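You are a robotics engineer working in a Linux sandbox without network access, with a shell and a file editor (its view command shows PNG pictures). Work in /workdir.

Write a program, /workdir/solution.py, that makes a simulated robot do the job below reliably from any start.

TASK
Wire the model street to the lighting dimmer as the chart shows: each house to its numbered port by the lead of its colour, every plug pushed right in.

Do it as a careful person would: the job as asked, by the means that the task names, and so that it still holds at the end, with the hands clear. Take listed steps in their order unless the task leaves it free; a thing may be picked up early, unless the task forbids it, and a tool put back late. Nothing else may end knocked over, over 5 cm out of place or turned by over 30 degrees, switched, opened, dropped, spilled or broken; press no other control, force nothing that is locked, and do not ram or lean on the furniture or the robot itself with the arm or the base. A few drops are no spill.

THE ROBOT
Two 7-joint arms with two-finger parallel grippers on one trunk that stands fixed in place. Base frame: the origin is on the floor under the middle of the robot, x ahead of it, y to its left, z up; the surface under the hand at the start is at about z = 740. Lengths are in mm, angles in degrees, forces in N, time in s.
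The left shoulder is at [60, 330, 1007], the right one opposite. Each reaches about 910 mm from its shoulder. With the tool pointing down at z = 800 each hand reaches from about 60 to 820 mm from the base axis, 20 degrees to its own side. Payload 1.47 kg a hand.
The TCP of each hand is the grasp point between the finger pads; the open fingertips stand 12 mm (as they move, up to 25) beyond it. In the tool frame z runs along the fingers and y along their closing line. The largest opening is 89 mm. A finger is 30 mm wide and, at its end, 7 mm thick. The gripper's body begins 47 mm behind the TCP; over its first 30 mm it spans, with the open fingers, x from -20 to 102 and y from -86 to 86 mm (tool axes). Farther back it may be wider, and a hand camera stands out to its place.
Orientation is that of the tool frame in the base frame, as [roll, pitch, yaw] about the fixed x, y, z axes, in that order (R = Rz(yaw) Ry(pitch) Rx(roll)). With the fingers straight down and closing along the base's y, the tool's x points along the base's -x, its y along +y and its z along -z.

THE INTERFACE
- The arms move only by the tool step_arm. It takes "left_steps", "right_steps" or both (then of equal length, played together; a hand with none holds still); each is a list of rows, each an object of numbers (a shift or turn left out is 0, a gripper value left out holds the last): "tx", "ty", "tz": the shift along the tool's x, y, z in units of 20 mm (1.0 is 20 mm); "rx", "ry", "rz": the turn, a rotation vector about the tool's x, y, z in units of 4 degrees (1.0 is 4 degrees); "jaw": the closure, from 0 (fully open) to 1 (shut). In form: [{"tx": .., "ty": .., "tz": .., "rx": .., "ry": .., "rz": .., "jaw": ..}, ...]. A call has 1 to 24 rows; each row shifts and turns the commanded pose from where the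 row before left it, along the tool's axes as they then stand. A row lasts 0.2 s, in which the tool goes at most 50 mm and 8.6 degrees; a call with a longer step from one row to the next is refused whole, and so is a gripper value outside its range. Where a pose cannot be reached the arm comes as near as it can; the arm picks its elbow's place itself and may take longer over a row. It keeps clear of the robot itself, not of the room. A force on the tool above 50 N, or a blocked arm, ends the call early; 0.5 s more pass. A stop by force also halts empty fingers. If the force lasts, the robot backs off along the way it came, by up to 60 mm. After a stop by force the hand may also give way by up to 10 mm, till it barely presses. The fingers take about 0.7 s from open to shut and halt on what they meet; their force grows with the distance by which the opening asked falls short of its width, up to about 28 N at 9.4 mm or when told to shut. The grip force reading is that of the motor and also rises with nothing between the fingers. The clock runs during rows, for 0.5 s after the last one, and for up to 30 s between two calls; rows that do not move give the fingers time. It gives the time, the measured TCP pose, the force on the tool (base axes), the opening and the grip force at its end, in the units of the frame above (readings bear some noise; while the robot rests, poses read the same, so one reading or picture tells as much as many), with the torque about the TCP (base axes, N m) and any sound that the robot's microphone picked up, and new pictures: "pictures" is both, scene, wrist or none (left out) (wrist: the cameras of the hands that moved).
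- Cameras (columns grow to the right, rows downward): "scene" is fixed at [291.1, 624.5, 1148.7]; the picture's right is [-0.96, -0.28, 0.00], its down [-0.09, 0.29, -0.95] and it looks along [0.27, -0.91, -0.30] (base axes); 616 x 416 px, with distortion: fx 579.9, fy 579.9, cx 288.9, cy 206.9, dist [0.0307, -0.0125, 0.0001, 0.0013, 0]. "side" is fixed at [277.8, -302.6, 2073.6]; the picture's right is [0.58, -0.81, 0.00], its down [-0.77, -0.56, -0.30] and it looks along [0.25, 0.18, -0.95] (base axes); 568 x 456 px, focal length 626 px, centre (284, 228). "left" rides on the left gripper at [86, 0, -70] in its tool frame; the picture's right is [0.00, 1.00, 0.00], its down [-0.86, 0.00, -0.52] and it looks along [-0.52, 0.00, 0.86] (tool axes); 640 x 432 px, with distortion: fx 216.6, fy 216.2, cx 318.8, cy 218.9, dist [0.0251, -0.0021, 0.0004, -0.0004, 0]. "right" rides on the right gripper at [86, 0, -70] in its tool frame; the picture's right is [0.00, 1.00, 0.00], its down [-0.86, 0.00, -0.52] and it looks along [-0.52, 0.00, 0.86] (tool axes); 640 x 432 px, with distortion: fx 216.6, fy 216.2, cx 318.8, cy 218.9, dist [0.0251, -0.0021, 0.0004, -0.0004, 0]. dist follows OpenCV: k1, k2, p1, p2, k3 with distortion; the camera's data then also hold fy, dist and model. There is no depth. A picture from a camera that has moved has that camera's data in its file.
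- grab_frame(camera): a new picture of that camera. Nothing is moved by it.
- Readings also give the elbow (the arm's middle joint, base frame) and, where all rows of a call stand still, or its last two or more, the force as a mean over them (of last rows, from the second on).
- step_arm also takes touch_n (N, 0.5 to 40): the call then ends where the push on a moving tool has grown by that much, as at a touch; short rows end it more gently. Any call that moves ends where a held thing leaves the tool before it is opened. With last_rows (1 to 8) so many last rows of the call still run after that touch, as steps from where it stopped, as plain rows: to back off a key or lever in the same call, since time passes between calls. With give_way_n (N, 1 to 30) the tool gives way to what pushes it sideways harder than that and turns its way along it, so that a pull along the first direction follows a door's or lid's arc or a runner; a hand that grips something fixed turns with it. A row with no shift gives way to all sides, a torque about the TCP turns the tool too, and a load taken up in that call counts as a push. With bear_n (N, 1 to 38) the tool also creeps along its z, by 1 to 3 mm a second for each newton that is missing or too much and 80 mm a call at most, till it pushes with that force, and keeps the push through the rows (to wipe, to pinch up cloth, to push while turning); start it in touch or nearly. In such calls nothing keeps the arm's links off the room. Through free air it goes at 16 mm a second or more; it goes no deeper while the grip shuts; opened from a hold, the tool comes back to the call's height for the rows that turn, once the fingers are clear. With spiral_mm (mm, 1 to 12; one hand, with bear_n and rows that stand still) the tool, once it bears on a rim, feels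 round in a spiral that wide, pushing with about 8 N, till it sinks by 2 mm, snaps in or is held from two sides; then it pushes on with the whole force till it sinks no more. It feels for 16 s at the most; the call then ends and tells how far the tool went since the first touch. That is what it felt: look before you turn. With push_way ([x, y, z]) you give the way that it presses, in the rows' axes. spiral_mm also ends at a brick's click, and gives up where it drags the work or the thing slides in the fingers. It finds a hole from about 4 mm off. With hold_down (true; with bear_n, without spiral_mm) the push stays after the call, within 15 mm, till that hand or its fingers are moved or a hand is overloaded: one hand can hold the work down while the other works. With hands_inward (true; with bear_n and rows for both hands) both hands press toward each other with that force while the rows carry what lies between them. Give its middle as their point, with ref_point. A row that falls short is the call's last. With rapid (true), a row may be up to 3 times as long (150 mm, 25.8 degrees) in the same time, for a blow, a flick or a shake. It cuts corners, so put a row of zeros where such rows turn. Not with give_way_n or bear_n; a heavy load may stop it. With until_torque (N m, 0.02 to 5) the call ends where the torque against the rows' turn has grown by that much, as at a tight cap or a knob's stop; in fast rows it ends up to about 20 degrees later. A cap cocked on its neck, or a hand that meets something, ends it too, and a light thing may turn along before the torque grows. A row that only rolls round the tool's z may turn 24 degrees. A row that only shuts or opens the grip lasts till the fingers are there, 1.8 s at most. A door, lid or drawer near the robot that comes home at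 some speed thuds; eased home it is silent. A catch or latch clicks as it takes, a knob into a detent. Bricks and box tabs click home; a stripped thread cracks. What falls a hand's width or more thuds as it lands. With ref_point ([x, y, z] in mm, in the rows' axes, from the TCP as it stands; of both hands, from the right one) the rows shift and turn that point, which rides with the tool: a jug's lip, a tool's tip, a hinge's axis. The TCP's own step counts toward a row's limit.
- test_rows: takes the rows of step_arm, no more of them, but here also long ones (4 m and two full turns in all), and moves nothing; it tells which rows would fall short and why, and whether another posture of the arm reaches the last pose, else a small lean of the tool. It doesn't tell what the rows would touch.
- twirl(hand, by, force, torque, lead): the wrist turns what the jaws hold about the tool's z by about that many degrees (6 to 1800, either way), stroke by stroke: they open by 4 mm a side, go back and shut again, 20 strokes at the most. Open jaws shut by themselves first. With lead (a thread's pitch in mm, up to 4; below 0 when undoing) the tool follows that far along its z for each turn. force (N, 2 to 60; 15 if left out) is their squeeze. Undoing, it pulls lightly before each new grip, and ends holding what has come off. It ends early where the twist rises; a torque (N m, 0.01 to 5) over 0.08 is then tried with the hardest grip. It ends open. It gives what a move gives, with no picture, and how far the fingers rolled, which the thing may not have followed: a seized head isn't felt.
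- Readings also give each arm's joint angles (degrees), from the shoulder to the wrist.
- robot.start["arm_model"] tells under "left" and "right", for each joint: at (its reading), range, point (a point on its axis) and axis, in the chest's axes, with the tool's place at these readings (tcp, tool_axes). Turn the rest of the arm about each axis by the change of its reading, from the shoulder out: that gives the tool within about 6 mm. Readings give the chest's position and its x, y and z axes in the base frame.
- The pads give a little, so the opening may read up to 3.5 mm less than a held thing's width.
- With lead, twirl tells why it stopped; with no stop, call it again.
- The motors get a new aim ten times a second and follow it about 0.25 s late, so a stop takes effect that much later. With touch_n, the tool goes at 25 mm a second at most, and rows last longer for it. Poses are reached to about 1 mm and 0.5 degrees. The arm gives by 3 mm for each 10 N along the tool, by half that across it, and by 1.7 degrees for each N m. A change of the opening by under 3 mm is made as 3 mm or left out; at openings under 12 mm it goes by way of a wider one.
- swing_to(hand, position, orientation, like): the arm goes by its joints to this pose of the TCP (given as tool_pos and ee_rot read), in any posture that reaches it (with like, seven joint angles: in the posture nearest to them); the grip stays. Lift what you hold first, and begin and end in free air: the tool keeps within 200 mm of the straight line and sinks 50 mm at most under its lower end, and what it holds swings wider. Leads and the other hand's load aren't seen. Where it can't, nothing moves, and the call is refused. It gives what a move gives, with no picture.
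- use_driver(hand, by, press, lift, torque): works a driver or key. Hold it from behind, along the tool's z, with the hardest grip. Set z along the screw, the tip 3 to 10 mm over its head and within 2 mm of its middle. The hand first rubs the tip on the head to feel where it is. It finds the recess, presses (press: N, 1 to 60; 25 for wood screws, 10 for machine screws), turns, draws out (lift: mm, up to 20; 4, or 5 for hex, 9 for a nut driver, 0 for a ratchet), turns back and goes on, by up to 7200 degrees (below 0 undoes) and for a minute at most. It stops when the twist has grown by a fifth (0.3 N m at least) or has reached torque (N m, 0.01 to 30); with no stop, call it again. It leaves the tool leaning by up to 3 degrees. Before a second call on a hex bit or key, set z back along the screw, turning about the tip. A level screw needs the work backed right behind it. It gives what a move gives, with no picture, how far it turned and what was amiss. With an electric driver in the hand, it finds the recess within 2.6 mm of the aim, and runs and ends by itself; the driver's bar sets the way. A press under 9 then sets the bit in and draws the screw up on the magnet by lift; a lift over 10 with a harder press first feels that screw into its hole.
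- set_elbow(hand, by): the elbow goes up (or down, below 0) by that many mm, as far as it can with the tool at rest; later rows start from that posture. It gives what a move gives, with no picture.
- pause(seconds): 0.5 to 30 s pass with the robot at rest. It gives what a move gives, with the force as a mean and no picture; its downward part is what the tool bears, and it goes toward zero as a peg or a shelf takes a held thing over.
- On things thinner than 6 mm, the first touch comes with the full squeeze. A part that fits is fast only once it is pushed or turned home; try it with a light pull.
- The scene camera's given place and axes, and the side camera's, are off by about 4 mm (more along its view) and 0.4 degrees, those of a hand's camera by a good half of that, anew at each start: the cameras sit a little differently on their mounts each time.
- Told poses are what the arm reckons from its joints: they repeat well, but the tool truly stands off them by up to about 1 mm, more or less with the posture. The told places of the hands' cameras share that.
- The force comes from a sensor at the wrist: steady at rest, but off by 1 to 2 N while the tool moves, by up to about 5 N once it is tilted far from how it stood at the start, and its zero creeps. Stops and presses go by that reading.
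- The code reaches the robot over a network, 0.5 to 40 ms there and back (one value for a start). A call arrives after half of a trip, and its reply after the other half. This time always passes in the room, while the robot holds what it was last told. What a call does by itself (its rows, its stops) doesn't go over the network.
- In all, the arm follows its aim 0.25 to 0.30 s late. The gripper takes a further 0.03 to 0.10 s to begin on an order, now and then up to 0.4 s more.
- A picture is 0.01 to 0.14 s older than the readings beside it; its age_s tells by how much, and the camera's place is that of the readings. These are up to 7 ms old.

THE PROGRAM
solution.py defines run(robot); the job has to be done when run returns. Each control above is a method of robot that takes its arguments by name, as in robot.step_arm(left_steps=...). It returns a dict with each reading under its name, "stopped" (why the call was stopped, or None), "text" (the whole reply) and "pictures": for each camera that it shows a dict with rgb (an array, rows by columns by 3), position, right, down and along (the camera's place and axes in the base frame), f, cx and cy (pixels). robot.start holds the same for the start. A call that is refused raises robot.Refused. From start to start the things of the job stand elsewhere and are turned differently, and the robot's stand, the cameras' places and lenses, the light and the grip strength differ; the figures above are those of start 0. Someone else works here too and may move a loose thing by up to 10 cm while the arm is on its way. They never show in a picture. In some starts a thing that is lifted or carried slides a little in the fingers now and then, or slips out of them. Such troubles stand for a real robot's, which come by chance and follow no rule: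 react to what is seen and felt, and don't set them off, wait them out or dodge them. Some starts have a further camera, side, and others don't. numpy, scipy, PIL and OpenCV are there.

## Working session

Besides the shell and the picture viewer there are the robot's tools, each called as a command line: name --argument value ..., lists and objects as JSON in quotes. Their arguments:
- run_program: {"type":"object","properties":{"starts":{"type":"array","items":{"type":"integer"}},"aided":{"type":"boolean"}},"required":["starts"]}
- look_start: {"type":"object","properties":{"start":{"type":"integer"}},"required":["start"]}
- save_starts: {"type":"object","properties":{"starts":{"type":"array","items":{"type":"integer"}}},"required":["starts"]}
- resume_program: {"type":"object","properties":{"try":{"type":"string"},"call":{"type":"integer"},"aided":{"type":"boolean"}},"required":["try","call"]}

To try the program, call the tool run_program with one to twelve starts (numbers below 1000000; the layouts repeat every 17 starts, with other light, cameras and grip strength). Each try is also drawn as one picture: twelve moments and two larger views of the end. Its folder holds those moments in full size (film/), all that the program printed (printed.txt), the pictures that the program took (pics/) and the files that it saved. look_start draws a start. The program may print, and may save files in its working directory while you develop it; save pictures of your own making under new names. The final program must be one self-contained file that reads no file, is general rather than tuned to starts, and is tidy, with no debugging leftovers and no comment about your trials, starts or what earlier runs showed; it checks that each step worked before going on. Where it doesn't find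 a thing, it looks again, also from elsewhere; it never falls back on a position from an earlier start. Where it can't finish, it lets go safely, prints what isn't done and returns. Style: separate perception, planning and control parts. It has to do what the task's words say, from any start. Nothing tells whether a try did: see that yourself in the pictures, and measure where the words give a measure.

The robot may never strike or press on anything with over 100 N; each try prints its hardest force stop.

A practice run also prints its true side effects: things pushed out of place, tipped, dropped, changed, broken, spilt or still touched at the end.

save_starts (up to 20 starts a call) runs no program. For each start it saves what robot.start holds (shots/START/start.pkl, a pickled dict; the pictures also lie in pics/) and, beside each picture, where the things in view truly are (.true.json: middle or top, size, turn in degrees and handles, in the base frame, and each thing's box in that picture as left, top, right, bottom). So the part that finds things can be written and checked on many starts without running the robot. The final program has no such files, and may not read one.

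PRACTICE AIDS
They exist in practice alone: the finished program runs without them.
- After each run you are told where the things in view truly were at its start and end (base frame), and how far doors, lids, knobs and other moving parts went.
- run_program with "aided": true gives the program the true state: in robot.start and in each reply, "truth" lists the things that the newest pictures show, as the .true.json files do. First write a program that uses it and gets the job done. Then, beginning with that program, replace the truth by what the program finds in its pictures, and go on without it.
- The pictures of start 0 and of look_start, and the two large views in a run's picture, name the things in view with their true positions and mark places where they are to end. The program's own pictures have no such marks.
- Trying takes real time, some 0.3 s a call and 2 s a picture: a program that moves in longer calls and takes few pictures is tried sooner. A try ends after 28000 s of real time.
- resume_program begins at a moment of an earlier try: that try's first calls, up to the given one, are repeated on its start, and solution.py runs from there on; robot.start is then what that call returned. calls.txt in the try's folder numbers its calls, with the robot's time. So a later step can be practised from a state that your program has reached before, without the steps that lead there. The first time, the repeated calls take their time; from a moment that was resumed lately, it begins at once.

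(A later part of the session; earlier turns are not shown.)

```bash
cd /workdir && cat src/e1_job.py src/z_debug.py
```

```text
# ======================================================================================
# The job
# ======================================================================================

MOST_ROUNDS = 40
SURVEY_SHIFTS = ((0, 0), (-50, 0), (0, 130), (0, -110), (60, 0))


@dataclass
class Connection:
    colour: str
    socket: Socket
    name: str
    filled: bool = False  # a plug is in the socket,
    home: bool = False    # and pushed right in


@dataclass
class Choice:
    """A plug to deal with, as a survey shows it, and the room with the other plugs in it."""
    end: LeadEnd
    room: Room
    grasp: Grasp


class Job:
    def __init__(self, robot):
        self.robot = robot
        self.hand = Hand(robot, "right")
        self.room = Room(wall=self.hand.arm.points[0, 1] - 160)
        self.connections = []
        self.tried = []  # grasps that did not get a plug in
        self.aim_errors = []  # where seated plugs were felt to be, from where their sockets were seen

    def empty(self, colour=None):
        return [c for c in self.connections if not c.filled and colour in (None, c.colour)]

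    def seated_plugs(self, colour=None):
        return [c.socket.plug(c.colour) for c in self.connections if c.filled and colour in (None, c.colour)]

    def look_from(self, pose):
        travel(self.hand, self.room, pose)
        return self.hand.look()

    # ---- Before the wiring ----

    def park_other_hand(self):
        other = Hand(self.robot, "left")
        other.move(make_pose([180, 330, 970], 10), settle=0)
        self.hand.state = other.state

    def find_sockets(self):
        """Look over the table till both rows of sockets show; gives the views of them."""
        hand, pictures = self.hand, []
        for x, y in ((540, -170), (500, -70), (500, -270), (580, -170)):
            for pose in (make_pose([x, y, TABLE_Z + 220], 0, 12), make_pose([x, y, TABLE_Z + 165], 0, 30)):
                travel(hand, self.room, pose)
                pictures.append(hand.picture())
            hand.mount = calibrate_mount([hand.view(picture) for picture in pictures])
            views = [hand.view(picture) for picture in pictures]
            rows = find_socket_rows(views)
            if rows:
                rows = [refine_row(row, views) for row in rows]
                self.room = Room(rows[-1][-1].centre[1] - 150, rows)
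                hand.white = table_white(views[0], self.room.sockets)
                return views
        raise Trouble("the sockets were not found")

    def read_wiring(self, views):
        """Read the labels from close by and the chart from above, from new places till both are clear."""
        for aside, chart_z in ((0, 275), (12, 245), (-12, 305), (25, 275)):
            for row in self.room.rows:
                middle = (row[0].centre + row[-1].centre) / 2 + aside * row[0].left
                views.append(self.look_from(make_pose(middle - 56 * row[0].inward + 80 * UP, row[0].heading, 28)))
            self.room = Room(self.room.wall, [refine_row(row, views) for row in self.room.rows])
            self.hand.move(at_height(self.hand.pose, TRAVEL_Z), settle=0)
            texts = read_chart(self.look_from(make_pose(self.room.middle + [10, 4 * aside, chart_z], 0, 42)))
            wiring = texts and find_wiring(texts, self.room.rows, views)
            if wiring:
                self.connections = [Connection(colour, socket, f"the {colour} lead's plug in its {place}")
                                    for colour, ends in wiring.items() for socket, place in zip(ends, ("house", "port"))]
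                return
        raise Trouble("the chart could not be read")

    # ---- Choosing a plug ----

    def survey(self, shift):
        """A view of the table and the loose plugs that it shows."""
        view = self.look_from(at_height(make_pose(self.room.middle + [shift[0] - 128, shift[1], 0]), TRAVEL_Z + 5))
        return view, [plug for colour in LEAD_COLOURS if self.empty(colour)
                      for plug in find_lying(view, colour, self.room.area, self.seated_plugs(colour), len(self.empty(colour)))]

    def choose_plug(self, view, plugs):
        """The plug to take next: those nearest the faces first, before cords cover them."""
        best, least = None, np.inf
        for plug in sorted(plugs, key=lambda plug: self.room.standoff(plug.centre)):
            setbacks = sum(np.linalg.norm((grasp.pose[:3] - plug.centre)[:2]) < 20 for grasp in self.tried)
            cost = self.room.standoff(plug.centre) / 8 + 2 * setbacks + lack(plug.quality, 0.8, 0.15)
            if cost < least:
                end = LeadEnd(view, plug)
                room = self.room.with_plugs(self.seated_plugs() + [other for other in plugs if other is not plug])
                grasp = choose_grasp(end, room, self.tried)
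                if grasp and cost + 0.4 * grasp.cost < least:
                    best, least = Choice(end, room, grasp), cost + 0.4 * grasp.cost
        return best

    def find_plug(self, first):
        """Survey the table from one place after the other till there is a plug to take."""
        for shift in np.roll(SURVEY_SHIFTS, -first, 0):
            choice = self.choose_plug(*self.survey(shift))
            if choice:
                return choice
        return None

    # ---- One plug ----

    def go_to_plug(self, colour, grasp, room):
        """Go over a grasp in a posture that suits the rest. Gives the connection, lean and turn for it."""
        hand = self.hand
        options = [(connection, *option) for connection in self.empty(colour)
                   for option in plugging_options(grasp, connection.socket, room)]
        ways = plan_way(hand.arm, self.room, hand.joints, hand.pose, [option[3] for option in options])
        way = min(ways, key=lambda way: way.cost + options[way.route][4])
        connection, lean, turn, route, _ = options[way.route]
        take_way(hand, way, route[0])
        if hand.move(route[1], settle=2):
            raise Trouble("the arm met something on its way")
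        return connection, lean, turn

    def look_closely(self, plug):
        """The plug as it lies now, seen from above its grasp."""
        view = self.hand.look()
        found = find_lying(view, plug.colour, (plug.centre[:2] - 20, plug.centre[:2] + 20), self.seated_plugs(plug.colour))
        if not found:
            raise Trouble(f"the {plug.colour} plug is no longer where it was")
        return LeadEnd(view, min(found, key=lambda other: np.linalg.norm(other.point(10) - plug.point(10))))

    def approach(self, choice):
        """Go to the chosen plug and settle on a grasp from close by. Gives the plug, the grasp and its plan."""
        plug, grasp = choice.end.plug, choice.grasp
        for may_turn in (True, False):
            plan = self.go_to_plug(plug.colour, grasp, choice.room)
            end, heading = self.look_closely(plug), grasp.pose[3]
            plug, grasp = end.plug, choose_grasp(end, choice.room, self.tried, None if may_turn else heading)
            if grasp is None:
                raise Trouble(f"there is no room to grasp the {plug.colour} plug")
            if abs(wrap(grasp.pose[3] - heading)) < 35:
                break
            self.hand.move(at_height(self.hand.pose, TRAVEL_Z), settle=0)
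        return plug, grasp, plan

    def felt_socket(self, connection):
        error = np.clip(np.median(self.aim_errors, 0), -3, 3) if self.aim_errors else 0
        return Socket(connection.socket.centre + error, connection.socket.heading)

    def plug_in(self, connection, hold, lean, turn):
        """Carry the lifted plug to its socket and push it home."""
        hand, socket = self.hand, self.felt_socket(connection)
        stage = staging_pose(socket, lean, hand.pose[3] + turn)
        carry(hand, hand.pose, stage, make_pose(plugging_pose(socket, hold, lean, -20)[:3], *stage[3:]))
        plugging = Plugging(hand, socket, hold, lean)
        try:
            plugging.find_hole()
        except Trouble:
            hand.move(shifted(hand.pose, -45 * socket.inward), stride=5, touch_n=8)
            raise
        connection.filled = True
        connection.home = plugging.press(30)
        if connection.home:
            self.aim_errors.append(plugging.tip - PIN_LENGTH * socket.inward - connection.socket.centre)
        else:
            connection.home = plugging.press_on_shoulder()

    def free_spot(self, choice, plug, **manner):
        anchors = [seated.centre for seated in self.seated_plugs(plug.colour)]
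        return shift_to_free_spot(choice.end, plug, choice.room, anchors[0] if anchors else None, **manner)

    def take_and_plug_in(self, choice, plug, grasp, plan):
        """With the plug gripped firmly: plug it in, or else lay it down again."""
        hand = self.hand
        x, _, z = (plug.centre - hand.pose[:3]) @ hand.axes
        try:
            freed = escaped(shifted(hand.pose, UP), grasp)
            carry(hand, freed, *lifting_poses(freed, self.room))
            self.plug_in(plan[0], np.array([x, z]), *plan[1:])
        except Trouble:
            if holds_plug(hand):
                held = Plug(plug.colour, hand.pose[:3] + hand.axes @ [x, 0, z], hand.pose[3])
                lay_down(hand, self.free_spot(choice, held))
            raise

    def handle(self, choice):
        """Plug one plug in, or else leave it where it is easier to take."""
        hand, grasp, wanted = self.hand, choice.grasp, len(self.empty())
        try:
            plug, grasp, plan = self.approach(choice)
            if grip(hand, grasp) and grasp.firm and holds_plug(hand):
                self.take_and_plug_in(choice, plug, grasp, plan)
            else:
                freed = Plug(plug.colour, escaped(make_pose(plug.centre), grasp)[:3], plug.heading)
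                slide(hand, grasp, self.free_spot(choice, freed, dragged=not grasp.lifts, trailing=grasp.width == 2 * CORD_RADIUS))
        finally:
            if len(self.empty()) == wanted:
                self.tried.append(grasp)
            hand.set_opening(max(grasp.opening, 18))

    # ---- The whole ----

    def inspect(self):
        """Look down on both rows and note which sockets have their plugs, and which of these are home."""
        for row in self.room.rows:
            view = self.look_from(make_pose((row[0].centre + row[-1].centre) / 2 + 12 * row[0].inward + 135 * UP, row[0].heading))
            for connection in self.connections:
                if any(connection.socket is socket for socket in row):
                    plug, gap = fit_seated(view, connection.colour, connection.socket)
                    connection.filled = plug.quality > 0.45 and gap < PIN_LENGTH
                    connection.home &= connection.filled and gap < 3

    def push_home(self, connection):
        """Push a plug that is only part way into its socket."""
        socket = self.felt_socket(connection)
        behind = plugging_pose(socket, SHOULDER_HOLD, 0, -2)
        self.hand.set_opening(WORK_OPENING)
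        travel(self.hand, self.room, at_height(behind, TRAVEL_Z), at_height(behind, CARRY_Z + 10))
        if self.hand.move(behind, stride=4, touch_n=5):
            raise Trouble("the fingers landed on something")
        connection.home = Plugging(self.hand, socket, SHOULDER_HOLD, 0).press_on_shoulder()
        self.hand.set_opening(WORK_OPENING)

    def wire(self):
        """Deal with one plug after the other till a look at the sockets shows all of them home."""
        self.hand.set_opening(WORK_OPENING)
        setbacks = fruitless = 0
        for _ in range(MOST_ROUNDS):
            try:
                choice = self.find_plug(setbacks // 2) if self.empty() else None
                if choice:
                    self.handle(choice)
                    setbacks = 0
                else:
                    self.inspect()
                    fruitless += 1
                    if all(c.home for c in self.connections) or fruitless > 8:
                        return
                    for connection in [c for c in self.connections if c.filled and not c.home][:1]:
                        self.push_home(connection)
            except (Trouble, self.robot.Refused) as trouble:
                print(f"Trying again: {trouble}.")
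                setbacks += 1
            rise(self.hand, self.room)


def run(robot):
    job = Job(robot)
    try:
        job.park_other_hand()
        job.read_wiring(job.find_sockets())
        job.wire()
    except (Trouble, Stuck, robot.Refused) as trouble:
        print(f"Giving up: {trouble}.")
        job.hand.set_opening(max(job.hand.opening, WORK_OPENING))
    if not job.connections:
        print("Not done: none of the wiring.")
    for connection in job.connections:
        if not connection.home:
            print(f"Not done: {connection.name}.")


# ---------------------------------------------------------------- development only
import pickle as _pickle, time as _time, traceback as _tb, sys as _sys, builtins as _b
_LOG = []; _OUT = open('trace.txt', 'w'); _JOB = []
def _say(*a):
    _b.print(*a, file=_OUT); _OUT.flush()
def print(*a):
    _say('>>', *a); _b.print(*a)
def _r(v):
    if isinstance(v, np.ndarray): return v.round(1).tolist()
    if isinstance(v, (float, np.floating)): return round(float(v), 2)
    if isinstance(v, Plug): return f'{v.colour}{_r(v.centre)} h{v.heading:.0f} q{v.quality:.2f}'
    if isinstance(v, Grasp): return f'G{_r(v.pose)} o{v.opening} w{v.width:.0f} {"touch" if v.by_touch else "high"} {"firm" if v.firm else "loose"} e{v.escape:.0f} c{v.cost:.1f}'
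    if isinstance(v, LeadEnd): return _r(v.plug)
    if isinstance(v, Choice): return _r([v.end, v.grasp])
    if isinstance(v, Connection): return f'{v.colour}->{_r(v.socket.centre)}'
    if isinstance(v, Socket): return _r(v.centre)
    if isinstance(v, (list, tuple)): return '[' + ', '.join(str(_r(x)) for x in v if not isinstance(x, View)) + ']'
    return v
def _tell(owner, name, args=False):
    f = owner[name] if isinstance(owner, dict) else getattr(owner, name, None)
    if f is None: return
    def g(*a, **k):
        out = f(*a, **k); _say('#', name, _r(out), *([_r(a[1:])] if args else [])); return out
    owner.__setitem__(name, g) if isinstance(owner, dict) else setattr(owner, name, g)
for _n in ('choose_plug', 'approach', 'free_spot'): _tell(Job, _n)
for _n in ('press', 'press_on_shoulder'): _tell(Plugging, _n)
for _n in ('fit_seated', 'grip'): _tell(globals(), _n)
_fh = Plugging.find_hole
def staged(s):
    if 'truth' in s.hand.robot.start: s.hand.picture()
    return _fh(s)
Plugging.find_hole = staged
_init = Job.__init__
def _init2(s, r): _init(s, r); _JOB.append(s)
Job.__init__ = _init2
class _Spy:
    def __init__(s, robot):
        s._r = robot; s.start = robot.start; s.Refused = robot.Refused; s.last = robot.start
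    def __getattr__(s, name):
        f = getattr(s._r, name)
        def call(**k):
            g = f(**k)
            fr = _sys._getframe(1); who = []
            while fr and len(who) < 2:
                if fr.f_code.co_name not in ('run_rows', 'move', 'picture', 'look', 'g', 'swing', 'look_from', 'take_way', 'set_opening'): who.append(fr.f_code.co_name)
                fr = fr.f_back
            if name == 'grab_frame':
                c = k['camera']; d = dict(g['pictures'][c]); L = s.last
                d.update(cam=c, tag=who[0], truth=g.get('truth'), t=L['time_s'], tcp=np.array(L['right_tool_pos']),
                         tool=Rotation.from_euler('xyz', L['right_ee_rot'], degrees=True).as_matrix(), opening=L['right_opening'])
                _LOG.append(d); _say(f'   pic {len(_LOG)-1} {who[0]}')
            elif 'time_s' in g:
                s.last = g
                p = pose_from_axes(g['right_tool_pos'], Rotation.from_euler('xyz', g['right_ee_rot'], degrees=True).as_matrix())
                ex = [l[:90] for l in g['text'].split('\n') if not l.startswith(('time_s', 'left', 'right', 'chest', 'stopped', 'truth', 'stops so far')) and l.strip()]
                if 'out of reach' in g['text']: ex.append('OUT OF REACH')
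                st = (g['stopped'] or ''); st = 'TOUCH' if 'as was asked' in st else st[st.find(':') + 1:][:60]
                _say('  ', 'SWING' if name == 'swing_to' else '.', who[0], g['time_s'], _r(p), 'F', np.round(g['right_wrist_force']).astype(int).tolist(), 'g', g['right_grasp_force'], 'op', g['right_opening'],
                      'q', np.round(g['right_joint angles']).astype(int).tolist(), st, ex or '')
            return g
        return call
_run = run
def run(robot):
    t = _time.process_time()
    try:
        _run(_Spy(robot))
    except Exception:
        _say(_tb.format_exc()); _b.print(_tb.format_exc()[-400:])
    finally:
        _pickle.dump(_LOG, open('log.pkl', 'wb'))
        j = _JOB[0]
        _pickle.dump(dict(mount=j.hand.mount, white=j.hand.white, wall=j.room.wall, rows=[[(s.centre, s.heading) for s in r] for r in j.room.rows],
                          conn=[(c.colour, c.socket.centre, c.socket.heading, c.home) for c in j.connections]), open('job.pkl', 'wb'))
        _say('cpu', round(_time.process_time() - t, 1))
```

```bash
cd /workdir && cat src/c2_room.py src/c3_grasps.py
```

```text
def gripper_points(opening):
    """Points on the outside of the gripper, its camera and the wrist (tool frame)."""
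    half, tip = opening / 2, fingertip_depth(opening)
    knuckle = 55.5 + 0.7 * half
    finger = [(half, tip), (half + 7, tip), (half + 7, tip - 13), (half + 13.5, tip - 13), (half + 13.5, tip - 33)]
    outlines = [((-15, -5, 5, 15), finger), ((-9, 9), [finger[-1], (knuckle, -38), (knuckle, -60)]),
                ((-20, 31), [(0, -45), (52, -45)]), ((-60, 45), [(0, -75), (40, -75), (40, -112)]),
                ((64, 108), [(0, -57), (22, -57)]), ((-45, 45), [(45, -150), (45, -200)])]
    return np.array([(x, side * y, z) for xs, corners in outlines for a, b in zip(corners, corners[1:])
                     for y, z in np.linspace(a, b, 2 + int(np.hypot(*np.subtract(a, b)) / 10))
                     for x in xs for side in (-1, 1)])


class Room:
    """What the robot has to keep clear of: a wall on its right, the things around the sockets, and plugs."""

    def __init__(self, wall, rows=(), plugs=()):
        self.wall, self.rows, self.plugs = wall, rows, plugs
        # A block is a frame and two corners in it: ahead, to the left, up.
        self.blocks = [(Socket(plug.centre, plug.heading), (BODY_BACK if plug.centre[2] <= LYING_Z else BOOT_END, -5, -6),
                        (BODY_FRONT, 5, 5)) for plug in plugs]
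        for row in rows:
            right = -np.linalg.norm(row[0].centre - row[-1].centre) - 45
            self.blocks += [(row[0], (0, right, -99), (200, 45, 30)),      # the box
                            (row[0], (27, right, -99), (200, 45, 92)),     # what may stand on it
                            (row[0], (100, -999, -99), (200, 999, 330))]   # the boards behind

    def with_plugs(self, plugs):
        return Room(self.wall, self.rows, plugs)

    @property
    def sockets(self):
        return [socket for row in self.rows for socket in row]

    @property
    def inward(self):
        return unit(np.mean([socket.inward for socket in self.sockets], 0))

    @property
    def middle(self):
        return (self.sockets[0].centre + self.sockets[-1].centre) / 2

    @property
    def area(self):
        """The low and high corner of the part of the table where the leads lie."""
        front = max(socket.centre[0] for socket in self.sockets)
        return np.array([front - 290, self.wall]), np.array([front, self.sockets[0].centre[1] + 140])

    def standoff(self, points):
        """How far points lie in front of the faces."""
        return np.min([(row[0].centre - points) @ row[0].inward for row in self.rows], 0)

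    def clearance(self, tcp, tool, opening):
        """The gripper's distance from the nearest obstacle, for many places at once."""
        points = tcp[..., None, :] + gripper_points(opening) @ np.swapaxes(tool, -1, -2)
        nearest = points[..., 1] - self.wall
        for socket, low, high in self.blocks:
            local = (points - socket.centre) @ np.array([socket.inward, socket.left, UP]).T
            beyond = np.maximum(low - local, local - high)
            nearest = np.minimum(nearest, np.linalg.norm(np.maximum(beyond, 0), axis=-1) + np.minimum(beyond.max(-1), 0))
        return nearest.min(-1)

    def clearance_at(self, poses, opening):
        poses = np.asarray(poses)
        return self.clearance(poses[..., :3], orientation(poses), opening)


# ---- Ways for the arm -----------------------------------------------------------------

TRAVEL_Z, CARRY_Z = TABLE_Z + 205, TABLE_Z + 90


def at_height(pose, z):
    return shifted(pose, (z - pose[2]) * UP)


@dataclass
class Way:
    route: int             # which of the routes on offer
    cost: float
    turn: float            # to the route's first pose in a straight move, turning by this much,
    posture: np.ndarray    # or, if this is not None, by a swing into this posture


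def plan_way(arm, room, joints, start, routes):
    """The easiest of some routes, lists of poses that begin alike, and how to get to its start."""
    first, steps = routes[0][0], 16
    short = wrap(first[3] - start[3])
    turns = np.array([short, short - np.copysign(360, short)])
    straight = np.array([np.linspace(make_pose(start[:3], first[3] - turn, *start[4:]), first, steps) for turn in turns])
    tracks, misses = arm.follow(np.tile(joints, (2, 1)), straight)
    postures = arm.postures(first)
    tracks = np.vstack([tracks, np.linspace(joints, postures, steps, axis=1)])
    tcp, tool = arm.forward(tracks[:, 2::2].reshape(-1, 7))[:2]
    clearance = room.clearance(tcp, tool, FULL_OPENING).reshape(len(tracks), -1).min(1)
    entry = 0.4 * arm.strain(tracks[:, 2:], room.wall).max(1) + lack(clearance, 15, 4)
    entry += np.concatenate([np.abs(turns) / 300 + (misses / 4) ** 2, 1.2 + np.abs(postures - joints).max(1) / 300])
    ways = []
    for index, route in enumerate(routes):
        path = densify(route, stride=70, turn=20)
        track, misses = arm.follow(tracks[:, -1], np.tile(path, (len(tracks), 1, 1)))
        costs = entry + arm.strain(track, room.wall).max(1) + (misses / 4) ** 2
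        best = costs.argmin()
        ways.append(Way(index, costs[best], turns[best % 2], postures[best - 2] if best >= 2 else None))
    return ways


# ---- Grasps ---------------------------------------------------------------------------

WORK_OPENING = 24.0

# Stations at which a lead can be pinched, and how wide it is there. The first two suit plugging in.
PINCHES = {-8: 12, -13: 12, -21: 12, 3: 12, 15: 12, 29: 3.5, -33: 7, -45: 4, -58: 4, -71: 4, -84: 4, -97: 4}


@dataclass
class Grasp:
    pose: np.ndarray
    opening: float            # on the way down
    width: float              # of what the fingers should find
    cost: float
    firm: bool = False        # good for pushing the plug home; else only for moving it to a better place
    by_touch: bool = True     # go down till the fingertips rest on something
    lifts: bool = True        # holds the plug off the table
    escape: float = 0.0       # how far to slide it along its length first, out from under other cords


def escape_for(station, covered, firm):
    """The slide that frees a plug pinched at this station from the cords over it, and a cost."""
    ahead, behind = covered[covered > station], covered[covered < station]
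    if len(ahead):
        return ahead.min() - PIN_TIP - 10, 0.5 + 2 * (ahead.min() < BODY_BACK)
    return (behind.max() + 40, 1.5) if len(behind) and not firm else (0.0, 0.0)


def side_grasps(end):
    """The lead between the fingers, which lean to keep off a face or stay high to clear cords."""
    covered, reach = end.covered_stations(), (-FINGER_HALF_WIDTH - 2, FINGER_HALF_WIDTH + 2)
    for (station, width), spare in itertools.product(PINCHES.items(), (12, 6)):
        if station < BOOT_END and station - FINGER_HALF_WIDTH < end.last_station:
            continue
        centre, heading, opening = end.point(station), end.heading(station), width + spare
        over = end.cord_length(centre, heading, reach, (0, width / 2 + 1))
        beside = end.cord_length(centre, heading, reach, (width / 2 + 1, opening / 2 + FINGER_THICKNESS + 1))
        on_body = width == 2 * BODY_RADIUS
        for lean, raised in [(lean, 0) for lean in range(-25, 26, 5) if on_body or not lean] + [(0, 4.6)] * on_body:
            tipping = np.radians(abs(lean))
            depth = (centre[2] - TABLE_Z - raised - (width / 2 + FINGER_THICKNESS) * np.sin(tipping)) / np.cos(tipping)
            pose = backed_off(make_pose(centre, heading, 0, lean), fingertip_depth(width) - depth)
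            deep = not raised and (depth > 1.2 or not on_body)
            firm = deep and station in (-8, -13) and over + beside < 4
            escape, cost = escape_for(station, covered, firm)
            cost += over / 1.5 + (2.5 + beside / 20 if raised else beside / 1.5)
            cost += abs(station + 8) / 30 + 0.3 * (spare < 12) + (lean / 15) ** 2
            if abs(lean) <= 10 or spare < 12:
                yield Grasp(pose, opening, width, cost, firm, not raised, deep, escape)


def end_grasps(end):
    """The body pinched lengthwise from above, which gets at a plug that lies right along a face."""
    plug, middle = end.plug, (BODY_BACK + BODY_FRONT) / 2
    clutter = end.cord_length(plug.point(middle), plug.heading, (-25, 25), (0, 8)) / 3
    for side, askew, pitch, overlap in itertools.product((-90, 90), (0, -8, 8), (0, 12), (9, 5, 2)):
        pose = make_pose(plug.point(middle) + 3.3 * UP, wrap(plug.heading + side + askew), pitch)
        pose = shifted(pose, orientation(pose) @ [FINGER_HALF_WIDTH - overlap, 0, -fingertip_depth(26)])
        yield Grasp(pose, 33, BODY_FRONT - BODY_BACK, 3 + clutter + (9 - overlap) / 3 + abs(askew) / 5 + pitch / 24, lifts=False)


def choose_grasp(end, room, tried, heading=None):
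    """The best grasp (near a heading) that has room and is unlike those tried in vain; or None."""
    grasps = [grasp for grasp in (*side_grasps(end), *end_grasps(end))
              if heading is None or abs(wrap(grasp.pose[3] - heading)) < 35]
    for grasp in grasps:
        alike = [other for other in tried if np.abs(wrap(other.pose - grasp.pose)).max() < 9 and other.width == grasp.width]
        grasp.cost += 6 * (not grasp.firm) + 3 * len(alike)
    best = None
    for grasp in sorted(grasps, key=lambda grasp: grasp.cost):
        if best is not None and grasp.cost >= best.cost:
            break
        clearance = room.clearance_at([backed_off(grasp.pose, d) for d in (0, 12, 25, 40, 70)], grasp.opening).min()
        grasp.cost += lack(clearance, 9, 4)
        if grasp.escape and room.clearance_at(escaped(grasp.pose, grasp), grasp.width) < 4:
            grasp.escape, grasp.cost = 0.0, grasp.cost + 3
        if clearance > 2.5 and (best is None or grasp.cost < best.cost):
            best = grasp
    return best


def escaped(pose, grasp):
    return shifted(pose, grasp.escape * direction(grasp.pose[3]))


def viewpoint_above(grasp, room):
    """A pose that has the camera as low and as nearly straight over a grasp as there is room for."""
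    tips, heading = backed_off(grasp.pose, -fingertip_depth(grasp.width))[:3], grasp.pose[3]
    offers = np.array(list(itertools.product((66, 44, 22, 0, -30), (70, 95, 125, 155))))
    poses = [make_pose(tips + ahead * direction(heading) + (up + 25) * UP, heading) for ahead, up in offers]
    return poses[np.argmin(lack(room.clearance_at(poses, WORK_OPENING), 14, 3) + offers @ [-1 / 30, 1 / 60])]


def shift_to_free_spot(end, plug, room, anchor, dragged=False, trailing=False):
    """The shift that brings a plug clear of cords, faces and other plugs, within reach of its anchor.

    A dragged plug should meet nothing on the way, and one that trails on its cord cannot be pushed.
    """
    shifts = table_grid((-132, -132), (133, 133), 0, 6).reshape(-1, 3)
    spots, (low, high) = plug.centre * [1, 1, 0] + LYING_Z * UP + shifts, room.area

    def clutter(centres, along, across):
        patch = strip(0, plug.heading, np.arange(*along, 2.0), np.arange(-across, across + 1, 2.0)).reshape(-1, 3)
        return end.view.sample(end.clutter, centres[:, None] + patch, outside=0.1).sum(1)

    def crowding(centres, wanted):
        cost = 0
        for other in room.plugs:
            gaps = np.linalg.norm((centres[:, None] - other.point([-15, 0, 12, 25]))[..., :2], axis=2).min(1)
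            cost = cost + lack(gaps, wanted + 0.6 * (other.centre[2] - LYING_Z), 6)
        return cost

    distance, standoff = np.linalg.norm(shifts, axis=1), room.standoff(spots)
    cost = distance / 40 + lack(distance, 15, 8) + crowding(spots, 36)
    cost += clutter(spots, (-30, 28), 20) / 5 + clutter(spots, (-38, 36), 28) / 40
    cost += lack(standoff, 70, 25) + lack(standoff, 36, 3) + lack(-standoff, -200, 10)
    cost += lack(spots[:, 1], low[1] + 150, 15) + lack(-spots[:, 1], 110 - high[1], 15)
    if anchor is not None:
        cost += lack(-np.linalg.norm(spots - anchor, axis=1), -330, 15)
    if dragged:
        way = [spots - part * shifts for part in (0.2, 0.4, 0.6, 0.8)]
        cost += distance / 60 + sum(clutter(centres, (-24, 24), 10) / 15 + crowding(centres, 20) for centres in way)
    if trailing:
        cost += lack(-shifts @ plug.axis, -10, 10)
    return shifts[cost.argmin()]


# ---- Carrying and plugging in ---------------------------------------------------------

# A hold is where the plug's middle lies in the tool frame, as x and z.
USUAL_HOLD = np.array([-8.0, 19.5])
SHOULDER_HOLD = np.array([BODY_BACK - FINGER_HALF_WIDTH, 18.0])
PIN_LENGTH = PIN_TIP - BODY_FRONT


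def pin_in_tool(hold):
    return np.array([hold[0] - PIN_TIP, 0, hold[1]])


def plugging_pose(socket, hold, lean, depth):
    """The pose that puts the held plug straight before a socket, its tip so deep in it."""
    pose = make_pose(socket.centre + depth * socket.inward, socket.heading, 0, lean)
    return shifted(pose, -orientation(pose) @ pin_in_tool(hold))


def lifting_poses(grasp_pose, room):
    """Up from a grasp, to upright at the height for carrying and clear of the faces."""
    lifted = backed_off(grasp_pose, 40)
    away = max(0, 65 - room.standoff(lifted[:3])) * room.inward
    return [lifted, at_height(make_pose(lifted[:3] - away, lifted[3]), CARRY_Z)]


def staging_pose(socket, lean, heading):
    """Where a carried plug arrives before its socket; heading tells which way round it turned."""
    pose = at_height(plugging_pose(socket, USUAL_HOLD, lean, -70), CARRY_Z - 12)
    pose[3] = heading + wrap(pose[3] - heading)
    return pose


def route_to_grasp(grasp, room):
    viewpoint = viewpoint_above(grasp, room)
    return [at_height(viewpoint, TRAVEL_Z), viewpoint, grasp.pose, lifting_poses(grasp.pose, room)[1]]


def plugging_options(grasp, socket, room):
    """Each way of bringing a grasped plug to a socket: its lean, its turn, its route and a cost.

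    Plugs that still lie close under the socket would be harder to get at afterwards.
    """
    in_the_way = sum(lack(np.linalg.norm((plug.centre - socket.centre + 20 * socket.inward)[:2]), 110, 45)
                     for plug in room.plugs if plug.centre[2] <= LYING_Z)
    short, first_part = wrap(socket.heading - grasp.pose[3]), route_to_grasp(grasp, room)
    for lean, turn in itertools.product((0, 10, -10), (short, short - np.copysign(360, short))):
        stage = staging_pose(socket, lean, grasp.pose[3] + turn)
        home = make_pose(plugging_pose(socket, USUAL_HOLD, lean, PIN_LENGTH + 10)[:3], *stage[3:])
        cost = in_the_way + np.linalg.norm((stage - grasp.pose)[:3]) / 200 + (turn / 180) ** 2 + abs(lean) / 15
        yield lean, turn, first_part + [stage, home], cost
```

```bash
cd /workdir && cat sm.py tr.sh mk.sh; python3 sm.py 015 10; ls
```

```text
# compact per-run summary
import sys,re,glob
for d in sorted(glob.glob(f'/workdir/runs/{sys.argv[1]}_start{sys.argv[2] if len(sys.argv)>2 else "*"}')):
    out=[]; gaps=[]; mx=0; t=0
    for l in open(d+'/trace.txt'):
        m=re.match(r'# approach \[(\w)\w+\[.*?q([\d.]+), G\[([^]]*)\] o(\d+) w(\d+) (\w+) (\w+) e(-?\d+) c([\d.]+), \[\w+->\[[\d.]+, ([-\d.]+).*?\], (-?\d+), ([-\d.]+)\]',l)
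        if m:
            lean=float(m[3].split(',')[5]); out.append(f'| {m[1]}'+('' if m[7]=='firm' else f':L{m[5]}'+('hi' if m[6]=='high' else ''))+(f' l{lean:.0f}' if abs(lean)>10 else '')+(f' e{m[8]}' if m[8] not in('0','-0') else '')+(f' t{float(m[12]):.0f}' if abs(float(m[12]))>180 and m[7]=='firm' else '')); y=float(m[10])
        elif l.startswith('# grip False'): out.append('short')
        elif l.startswith('# free_spot'): out.append(re.sub(r' |, 0\]','',l[12:].strip().replace(', 0]',']')))
        elif l.startswith('# press '): out.append(f'>{y:.0f}' if 'True' in l else 'NOSNAP')
        elif l.startswith('# press_on'): out.append('SH:'+l.split()[2])
        elif l.startswith('>>'): out.append('!'+l[3:].strip().replace('Trying again: ',''))
        elif l.startswith('# fit_seated'): m=re.search(r'q([-\d.]+), ([-\d.]+)',l); gaps.append(f'{float(m[2]):.1f}'+(f'(q{m[1]})' if float(m[1])<0.8 else ''))
        elif 'Error' in l: out.append(l.strip())
        elif l.startswith('   .') or l.startswith('   SWING'):
            w=l.split()[1]
            if 'spiral' in l or 'SANK' in l or 'sank' in l: out.append('spiral')
            if 'passed its limit' in l: out.append('FORCE:'+w)
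            if 'OUT OF REACH' in l: out.append('REACH:'+w)
            if 'left the tool' in l: out.append('left:'+w)
            if 'TOUCH' in l and w in('rise','slide','carry'): out.append('touch:'+w)
            for h in re.findall(r"heard: ?([^']*)'",l):
                if 'snap' not in h: out.append('heard:'+h[:20])
            t=l.split()[2]
    print(d.split('/')[-1],t,' '.join(out),'\n   gaps',' '.join(gaps))
#!/bin/sh
# tr.sh run start pattern
grep -E "$3" /workdir/runs/$1_start$2/trace.txt | sed -E "s/, /,/g; s/ q \[[^]]*\]//; s/\['stops so far[^]]*\]//; s/it sank and bears again[^[]*/SANK /; s/^ +//" | cut -c1-${4:-150}
#!/bin/sh
# mk.sh [final]
cd /workdir
if [ "$1" = final ]; then cat src/[a-y]*.py > solution.py; else cat src/*.py > solution.py; fi
python3 -m py_compile solution.py && (python3 -m pyflakes solution.py 2>/dev/null; true)
python3 - <<'P'
import ast,collections,glob
src=''.join(open(f).read() for f in sorted(glob.glob('/workdir/src/[a-y]*.py'))); t=ast.parse(src); names=[]
for n in t.body:
    if isinstance(n,(ast.FunctionDef,ast.ClassDef)): names.append(n.name)
    elif isinstance(n,ast.Assign): names+=[x.id for y in n.targets for x in ast.walk(y) if isinstance(x,ast.Name)]
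d=[k for k,v in collections.Counter(names).items() if v>1]
if d: print('DUPLICATES',d)
used=collections.Counter([x.id for x in ast.walk(t) if isinstance(x,ast.Name) and isinstance(x.ctx,ast.Load)]+[x.attr for x in ast.walk(t) if isinstance(x,ast.Attribute)])
meth=[m.name for n in t.body if isinstance(n,ast.ClassDef) for m in n.body if isinstance(m,ast.FunctionDef) and not m.name.startswith('__')]
u=[n for n in names+meth if not used[n] and n!='run']
if u: print('UNUSED',u)
P
015_start10 620.4 REACH:park_other_hand | g l20 >-56 | y:L26 [-30,66] touch:slide | y l-20 t278 spiral >4 | g spiral NOSNAP left:press_on_shoulder NOSNAP SH:False | b >-298 | y:L4 e-16 [-24,6] | y >-197 | b:L26 [-126,-6] touch:slide | b l-15 >-115 | r >64 | r >-247 NOSNAP SH:False >-247 SH:True 
   gaps -0.2 -0.5 1.3 0.9 -0.1 -0.1(q0.67) 6.1 0.5 -0.5 -0.3 1.4 0.8 -0.0 -0.3(q0.63) 0.8 0.8 -0.2 0.0 1.7 0.8 -0.4 -0.7(q0.63) 0.5 0.1
__pycache__
dev.py
e1.py
e10.py
e11.py
e2.py
e3.py
e4.py
e5.py
e6.py
e7.py
e8.py
fcal.py
geo.py
kin.py
lay.py
lst.py
mk.sh
mock.py
pics
runs
sh.py
sheet.py
sheet2.py
shots
show.py
sm.py
solution.py
src
src_v013
start0
t.py
tr.sh
v
x1.py
xlib.py
```

```bash
cd /workdir && grep -n "" runs/015_start10/trace.txt | sed -E "s/, /,/g; s/ q \[[^]]*\]//; s/ +/ /g" | awk '/# approach/{n++} n==4' | cut -c1-210 | head -60
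```

```text
95:# approach [green[493.1,-70.0,746.0] h-108 q0.86,G[493.9,-61.9,765.9,-107.7,0.0,5.0] o18 w12 touch firm e0 c1.5,[green->[568.8,-347.5,773.4],-10,106.52]]
96: . grip 165.7 [492.4,-61.7,781.6,-107.8,-0.1,4.7] F [0,0,0] g 0.0 op 18.4 
97: . grip 168.2 [493.5,-62.1,767.1,-107.8,0.3,5.0] F [0,0,0] g 0.1 op 18.4 TOUCH 
98: . grip 169.5 [493.7,-62.0,767.0,-107.8,0.1,5.2] F [0,0,0] g 28.1 op 12.1 
99:# grip True
100: . carry 172.9 [490.2,-61.3,829.8,-107.7,-0.0,-0.2] F [0,0,0] g 28.1 op 12.1 
101: . carry 187.5 [515.1,-342.4,795.1,-0.2,-0.0,-10.0] F [0,0,0] g 27.9 op 12.1 
102: pic 15 staged
103: . find_hole 190.0 [535.0,-343.0,794.8,-0.2,-0.1,-10.0] F [-1,0,0] g 28.4 op 12.1 TOUCH 
104: . find_hole 192.7 [542.3,-343.6,791.9,-0.4,-1.4,-10.0] F [-1,1,0] g 27.4 op 12.1 it sank and bears again,or is held from two sides; the com ['the right tool went since the first touch: [7.0,-0.4,-1.8]']
105: . step 193.4 [542.0,-343.6,791.5,-0.5,-0.5,-10.0] F [-6,1,3] g 27.8 op 12.1 
106: . step 194.2 [542.4,-343.8,791.5,-0.1,-0.6,-9.8] F [-10,1,4] g 28.0 op 12.1 
107: . step 195.0 [542.4,-343.8,791.5,-0.0,-0.6,-10.1] F [-14,1,5] g 28.1 op 12.1 
108: . step 195.7 [542.4,-343.7,791.5,-0.1,-0.7,-10.2] F [-17,1,5] g 27.7 op 12.1 
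109: . step 196.6 [542.7,-343.9,791.4,-0.0,-0.3,-9.7] F [-22,2,5] g 27.8 op 12.1 
110: . step 197.4 [542.8,-343.7,791.5,-0.2,-0.4,-10.1] F [-24,1,5] g 27.1 op 12.1 
111: . step 198.1 [543.9,-343.8,791.7,-0.3,-0.8,-10.1] F [-27,2,5] g 28.1 op 12.1 
112: . step 198.9 [544.0,-343.9,791.6,-0.1,-0.6,-10.1] F [-31,2,6] g 28.0 op 12.1 
113: . step 199.6 [543.7,-343.9,791.4,0.1,0.5,-10.2] F [-17,1,-3] g 28.1 op 12.1 
114: . step 200.4 [543.5,-343.9,791.4,0.0,1.1,-9.9] F [-4,0,-7] g 28.2 op 12.1 
115: . step 201.2 [543.7,-343.9,791.7,-0.1,0.5,-9.7] F [-4,0,-7] g 28.1 op 12.1 
116: . step 201.9 [543.7,-343.7,791.8,-0.3,0.3,-10.0] F [-4,-1,-7] g 26.9 op 12.1 
117: . step 202.7 [543.7,-343.8,791.7,-0.2,0.6,-9.9] F [-2,0,-6] g 27.9 op 12.1 
118:# press False
119: . press_on_shoulder 204.7 [544.0,-343.8,792.0,-0.2,0.4,-9.9] F [0,0,0] g 0.1 op 20.1 
120: . press_on_shoulder 206.2 [522.5,-344.1,797.0,0.3,1.9,-10.0] F [11,-2,0] g 0.1 op 19.6 
121: . press_on_shoulder 207.9 [515.3,-343.0,793.2,0.3,0.5,-10.1] F [-1,0,0] g 0.1 op 8.0 the held thing left the tool; the commanded pose is now the 
122: . press_on_shoulder 209.3 [517.4,-343.0,792.3,0.0,0.3,-10.0] F [0,1,0] g 0.9 op 8.0 TOUCH 
123: . step 210.1 [517.5,-343.1,792.4,-0.1,-0.1,-10.0] F [-4,0,0] g 0.3 op 8.0 
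124: . step 210.8 [518.3,-343.6,791.4,-0.2,-0.4,-10.1] F [-9,0,1] g 0.3 op 8.0 
125: . step 211.6 [518.7,-343.5,791.0,-0.2,-0.6,-10.1] F [-10,0,1] g 0.2 op 8.0 
126: . step 212.4 [518.9,-343.6,789.6,0.0,-0.2,-10.0] F [-14,0,2] g 0.0 op 8.0 
127: . step 213.1 [520.5,-343.7,790.6,-0.1,-0.3,-10.0] F [-18,0,5] g 0.0 op 8.0 
128: . step 213.9 [520.6,-343.7,790.6,-0.4,-0.5,-10.0] F [-21,0,5] g 0.0 op 8.0 
129: . step 214.7 [520.7,-343.8,790.6,0.0,-0.5,-10.0] F [-26,2,5] g 0.1 op 8.0 
130: . step 215.5 [520.6,-343.8,790.5,0.1,-0.2,-10.0] F [-30,2,7] g 0.0 op 8.0 
131: . step 216.3 [520.8,-343.6,790.6,-0.3,-0.6,-10.2] F [-33,1,6] g 0.1 op 8.0 
132: . step 217.0 [520.8,-343.7,790.6,-0.3,-0.5,-10.1] F [-37,1,6] g 0.1 op 8.0 
133: . step 217.8 [520.8,-343.8,790.6,-0.3,-0.5,-9.9] F [-40,1,8] g 0.0 op 8.0 
134: . step 218.6 [520.7,-343.9,790.6,0.2,-0.2,-9.9] F [-38,2,5] g 0.2 op 8.0 
135: . step 219.3 [520.8,-343.8,790.6,-0.3,-0.4,-9.9] F [-39,2,8] g 0.0 op 8.0 
136: . step 220.1 [520.9,-343.8,790.6,-0.3,-0.7,-10.0] F [-40,2,9] g 0.0 op 8.0 
137: . step 220.8 [520.8,-343.8,790.6,-0.0,-0.4,-10.1] F [-39,1,8] g 0.1 op 8.0 
138: . step 221.6 [520.7,-343.9,790.5,-0.1,-0.2,-9.9] F [-39,2,8] g 0.0 op 8.0 
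139: . step 222.9 [522.5,-343.1,792.1,-0.2,-0.2,-10.0] F [-2,0,5] g 0.8 op 8.0 the arm was blocked (hand on something outside); the comman 
140: . step 223.6 [522.6,-343.2,791.9,-0.2,-0.2,-10.0] F [-5,0,4] g 0.4 op 8.0 
141: . step 224.4 [522.8,-343.1,792.0,-0.2,-0.6,-10.0] F [-8,1,4] g 1.0 op 8.0 
142: . step 225.1 [522.9,-343.4,791.2,0.2,-0.2,-10.0] F [-12,1,4] g 0.5 op 8.0 
143: . step 225.9 [523.1,-343.3,791.3,-0.0,-0.4,-10.1] F [-16,2,5] g 0.4 op 8.0 
144: . step 226.7 [523.2,-343.3,791.3,-0.3,-0.6,-10.0] F [-21,1,6] g 0.2 op 8.0 
145: . step 227.4 [523.3,-343.3,791.3,-0.4,-0.9,-10.0] F [-25,2,6] g 0.7 op 8.0 
146: . step 228.2 [523.2,-343.4,791.2,-0.2,-0.4,-9.9] F [-28,2,6] g 0.3 op 8.0 
147: . step 228.9 [522.8,-343.7,792.1,0.1,0.6,-9.9] F [-16,0,0] g 0.5 op 8.0 
148: . step 229.7 [522.5,-343.3,794.9,-0.0,0.9,-10.0] F [-6,0,-2] g 0.7 op 8.0 
149: . step 230.5 [522.6,-343.3,795.3,-0.0,0.5,-9.9] F [-4,0,-3] g 0.7 op 8.0 
150: . step 231.2 [522.2,-343.3,796.0,-0.0,0.7,-10.0] F [-3,0,-2] g 0.1 op 8.0 
151:# press False
152:# press_on_shoulder False
153: . handle 232.2 [523.8,-343.4,797.6,0.0,0.8,-10.0] F [1,0,0] g 0.0 op 18.0 
154: . rise 233.7 [523.8,-341.2,798.4,0.5,1.2,-10.4] F [2,-1,0] g 0.0 op 18.0 the arm was blocked (forearm on something outside); the com ['the right forearm leant on something,up to 30 N']
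```

```bash
cd /workdir && sed -n '95,160p' runs/015_start10/trace.txt | sed -E "s/, /,/g; s/ +/ /g" | grep -v "step" | cut -c1-260; grep -l "leant\|blocked" runs/01*/trace.txt; grep -c "leant\|blocked" runs/015*/trace.txt; ls runs/015_start10 runs/015_start10/film; cat runs/015_start10/printed.txt
```

```text
# approach [green[493.1,-70.0,746.0] h-108 q0.86,G[493.9,-61.9,765.9,-107.7,0.0,5.0] o18 w12 touch firm e0 c1.5,[green->[568.8,-347.5,773.4],-10,106.52]]
 . grip 165.7 [492.4,-61.7,781.6,-107.8,-0.1,4.7] F [0,0,0] g 0.0 op 18.4 q [44,22,-11,123,1,32,-39] 
 . grip 168.2 [493.5,-62.1,767.1,-107.8,0.3,5.0] F [0,0,0] g 0.1 op 18.4 q [44,25,-11,122,1,30,-39] TOUCH 
 . grip 169.5 [493.7,-62.0,767.0,-107.8,0.1,5.2] F [0,0,0] g 28.1 op 12.1 q [44,24,-11,123,0,30,-39] 
# grip True
 . carry 172.9 [490.2,-61.3,829.8,-107.7,-0.0,-0.2] F [0,0,0] g 28.1 op 12.1 q [41,18,-9,118,4,44,-43] 
 . carry 187.5 [515.1,-342.4,795.1,-0.2,-0.0,-10.0] F [0,0,0] g 27.9 op 12.1 q [13,14,-11,131,-12,36,-168] 
 pic 15 staged
 . find_hole 190.0 [535.0,-343.0,794.8,-0.2,-0.1,-10.0] F [-1,0,0] g 28.4 op 12.1 q [14,18,-13,127,-10,37,-170] TOUCH 
 . find_hole 192.7 [542.3,-343.6,791.9,-0.4,-1.4,-10.0] F [-1,1,0] g 27.4 op 12.1 q [14,20,-12,124,-9,39,-170] it sank and bears again,or is held from two sides; the com ['the right tool went since the first touch: [7.0,-0.4,-1.8]']
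# press False
 . press_on_shoulder 204.7 [544.0,-343.8,792.0,-0.2,0.4,-9.9] F [0,0,0] g 0.1 op 20.1 q [13,19,-12,125,-10,36,-170] 
 . press_on_shoulder 206.2 [522.5,-344.1,797.0,0.3,1.9,-10.0] F [11,-2,0] g 0.1 op 19.6 q [14,14,-13,131,-12,34,-168] 
 . press_on_shoulder 207.9 [515.3,-343.0,793.2,0.3,0.5,-10.1] F [-1,0,0] g 0.1 op 8.0 q [14,14,-12,132,-12,35,-168] the held thing left the tool; the commanded pose is now the 
 . press_on_shoulder 209.3 [517.4,-343.0,792.3,0.0,0.3,-10.0] F [0,1,0] g 0.9 op 8.0 q [14,15,-12,131,-12,35,-168] TOUCH 
# press False
# press_on_shoulder False
 . handle 232.2 [523.8,-343.4,797.6,0.0,0.8,-10.0] F [1,0,0] g 0.0 op 18.0 q [12,15,-11,130,-12,35,-168] 
 . rise 233.7 [523.8,-341.2,798.4,0.5,1.2,-10.4] F [2,-1,0] g 0.0 op 18.0 q [-31,17,33,129,-32,40,-154] the arm was blocked (forearm on something outside); the com ['the right forearm leant on something,up to 30 N']
 . rise 234.7 [524.6,-339.4,801.7,0.4,1.4,-9.4] F [3,-2,-1] g 0.0 op 23.6 q [-32,17,34,129,-30,39,-155] the arm was blocked (forearm on something outside); the com ['the right forearm leant on something,up to 34 N']
 . rise 239.2 [523.1,-340.1,898.8,0.3,1.1,-9.2] F [0,0,0] g 0.1 op 24.0 q [-35,4,38,126,-15,52,-168] ['the right forearm leant on something,up to 13 N']
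 . travel 241.2 [441.3,-141.7,950.6,-0.1,0.1,0.0] F [0,0,0] g 0.1 op 24.0 q [-24,-11,48,128,10,60,-161] 
 pic 16 survey
# choose_plug [blue[469.8,-235.4,746.0] h97 q1.03,G[470.7,-243.3,764.9,96.5,0.0,0.0] o24 w12 touch firm e0 c0.0]
 SWING go_to_plug 249.3 [463.7,-178.0,944.9,96.6,-0.3,0.0] F [0,0,0] g 0.1 op 24.0 q [31,-6,-10,127,-2,59,105] 
runs/013_start10/trace.txt
runs/015_start10/trace.txt
runs/015_start0/trace.txt:0
runs/015_start10/trace.txt:4
runs/015_start13/trace.txt:0
runs/015_start7/trace.txt:0
runs/015_start10:
calls.txt
film
film.png
job.pkl
log.pkl
pics
printed.txt
solution.py
trace.txt

runs/015_start10/film:
00_0s.png
01_29s.png
02_61s.png
03_87s.png
04_115s.png
05_148s.png
06_197s.png
07_249s.png
08_318s.png
09_401s.png
10_504s.png
11_620s.png
```

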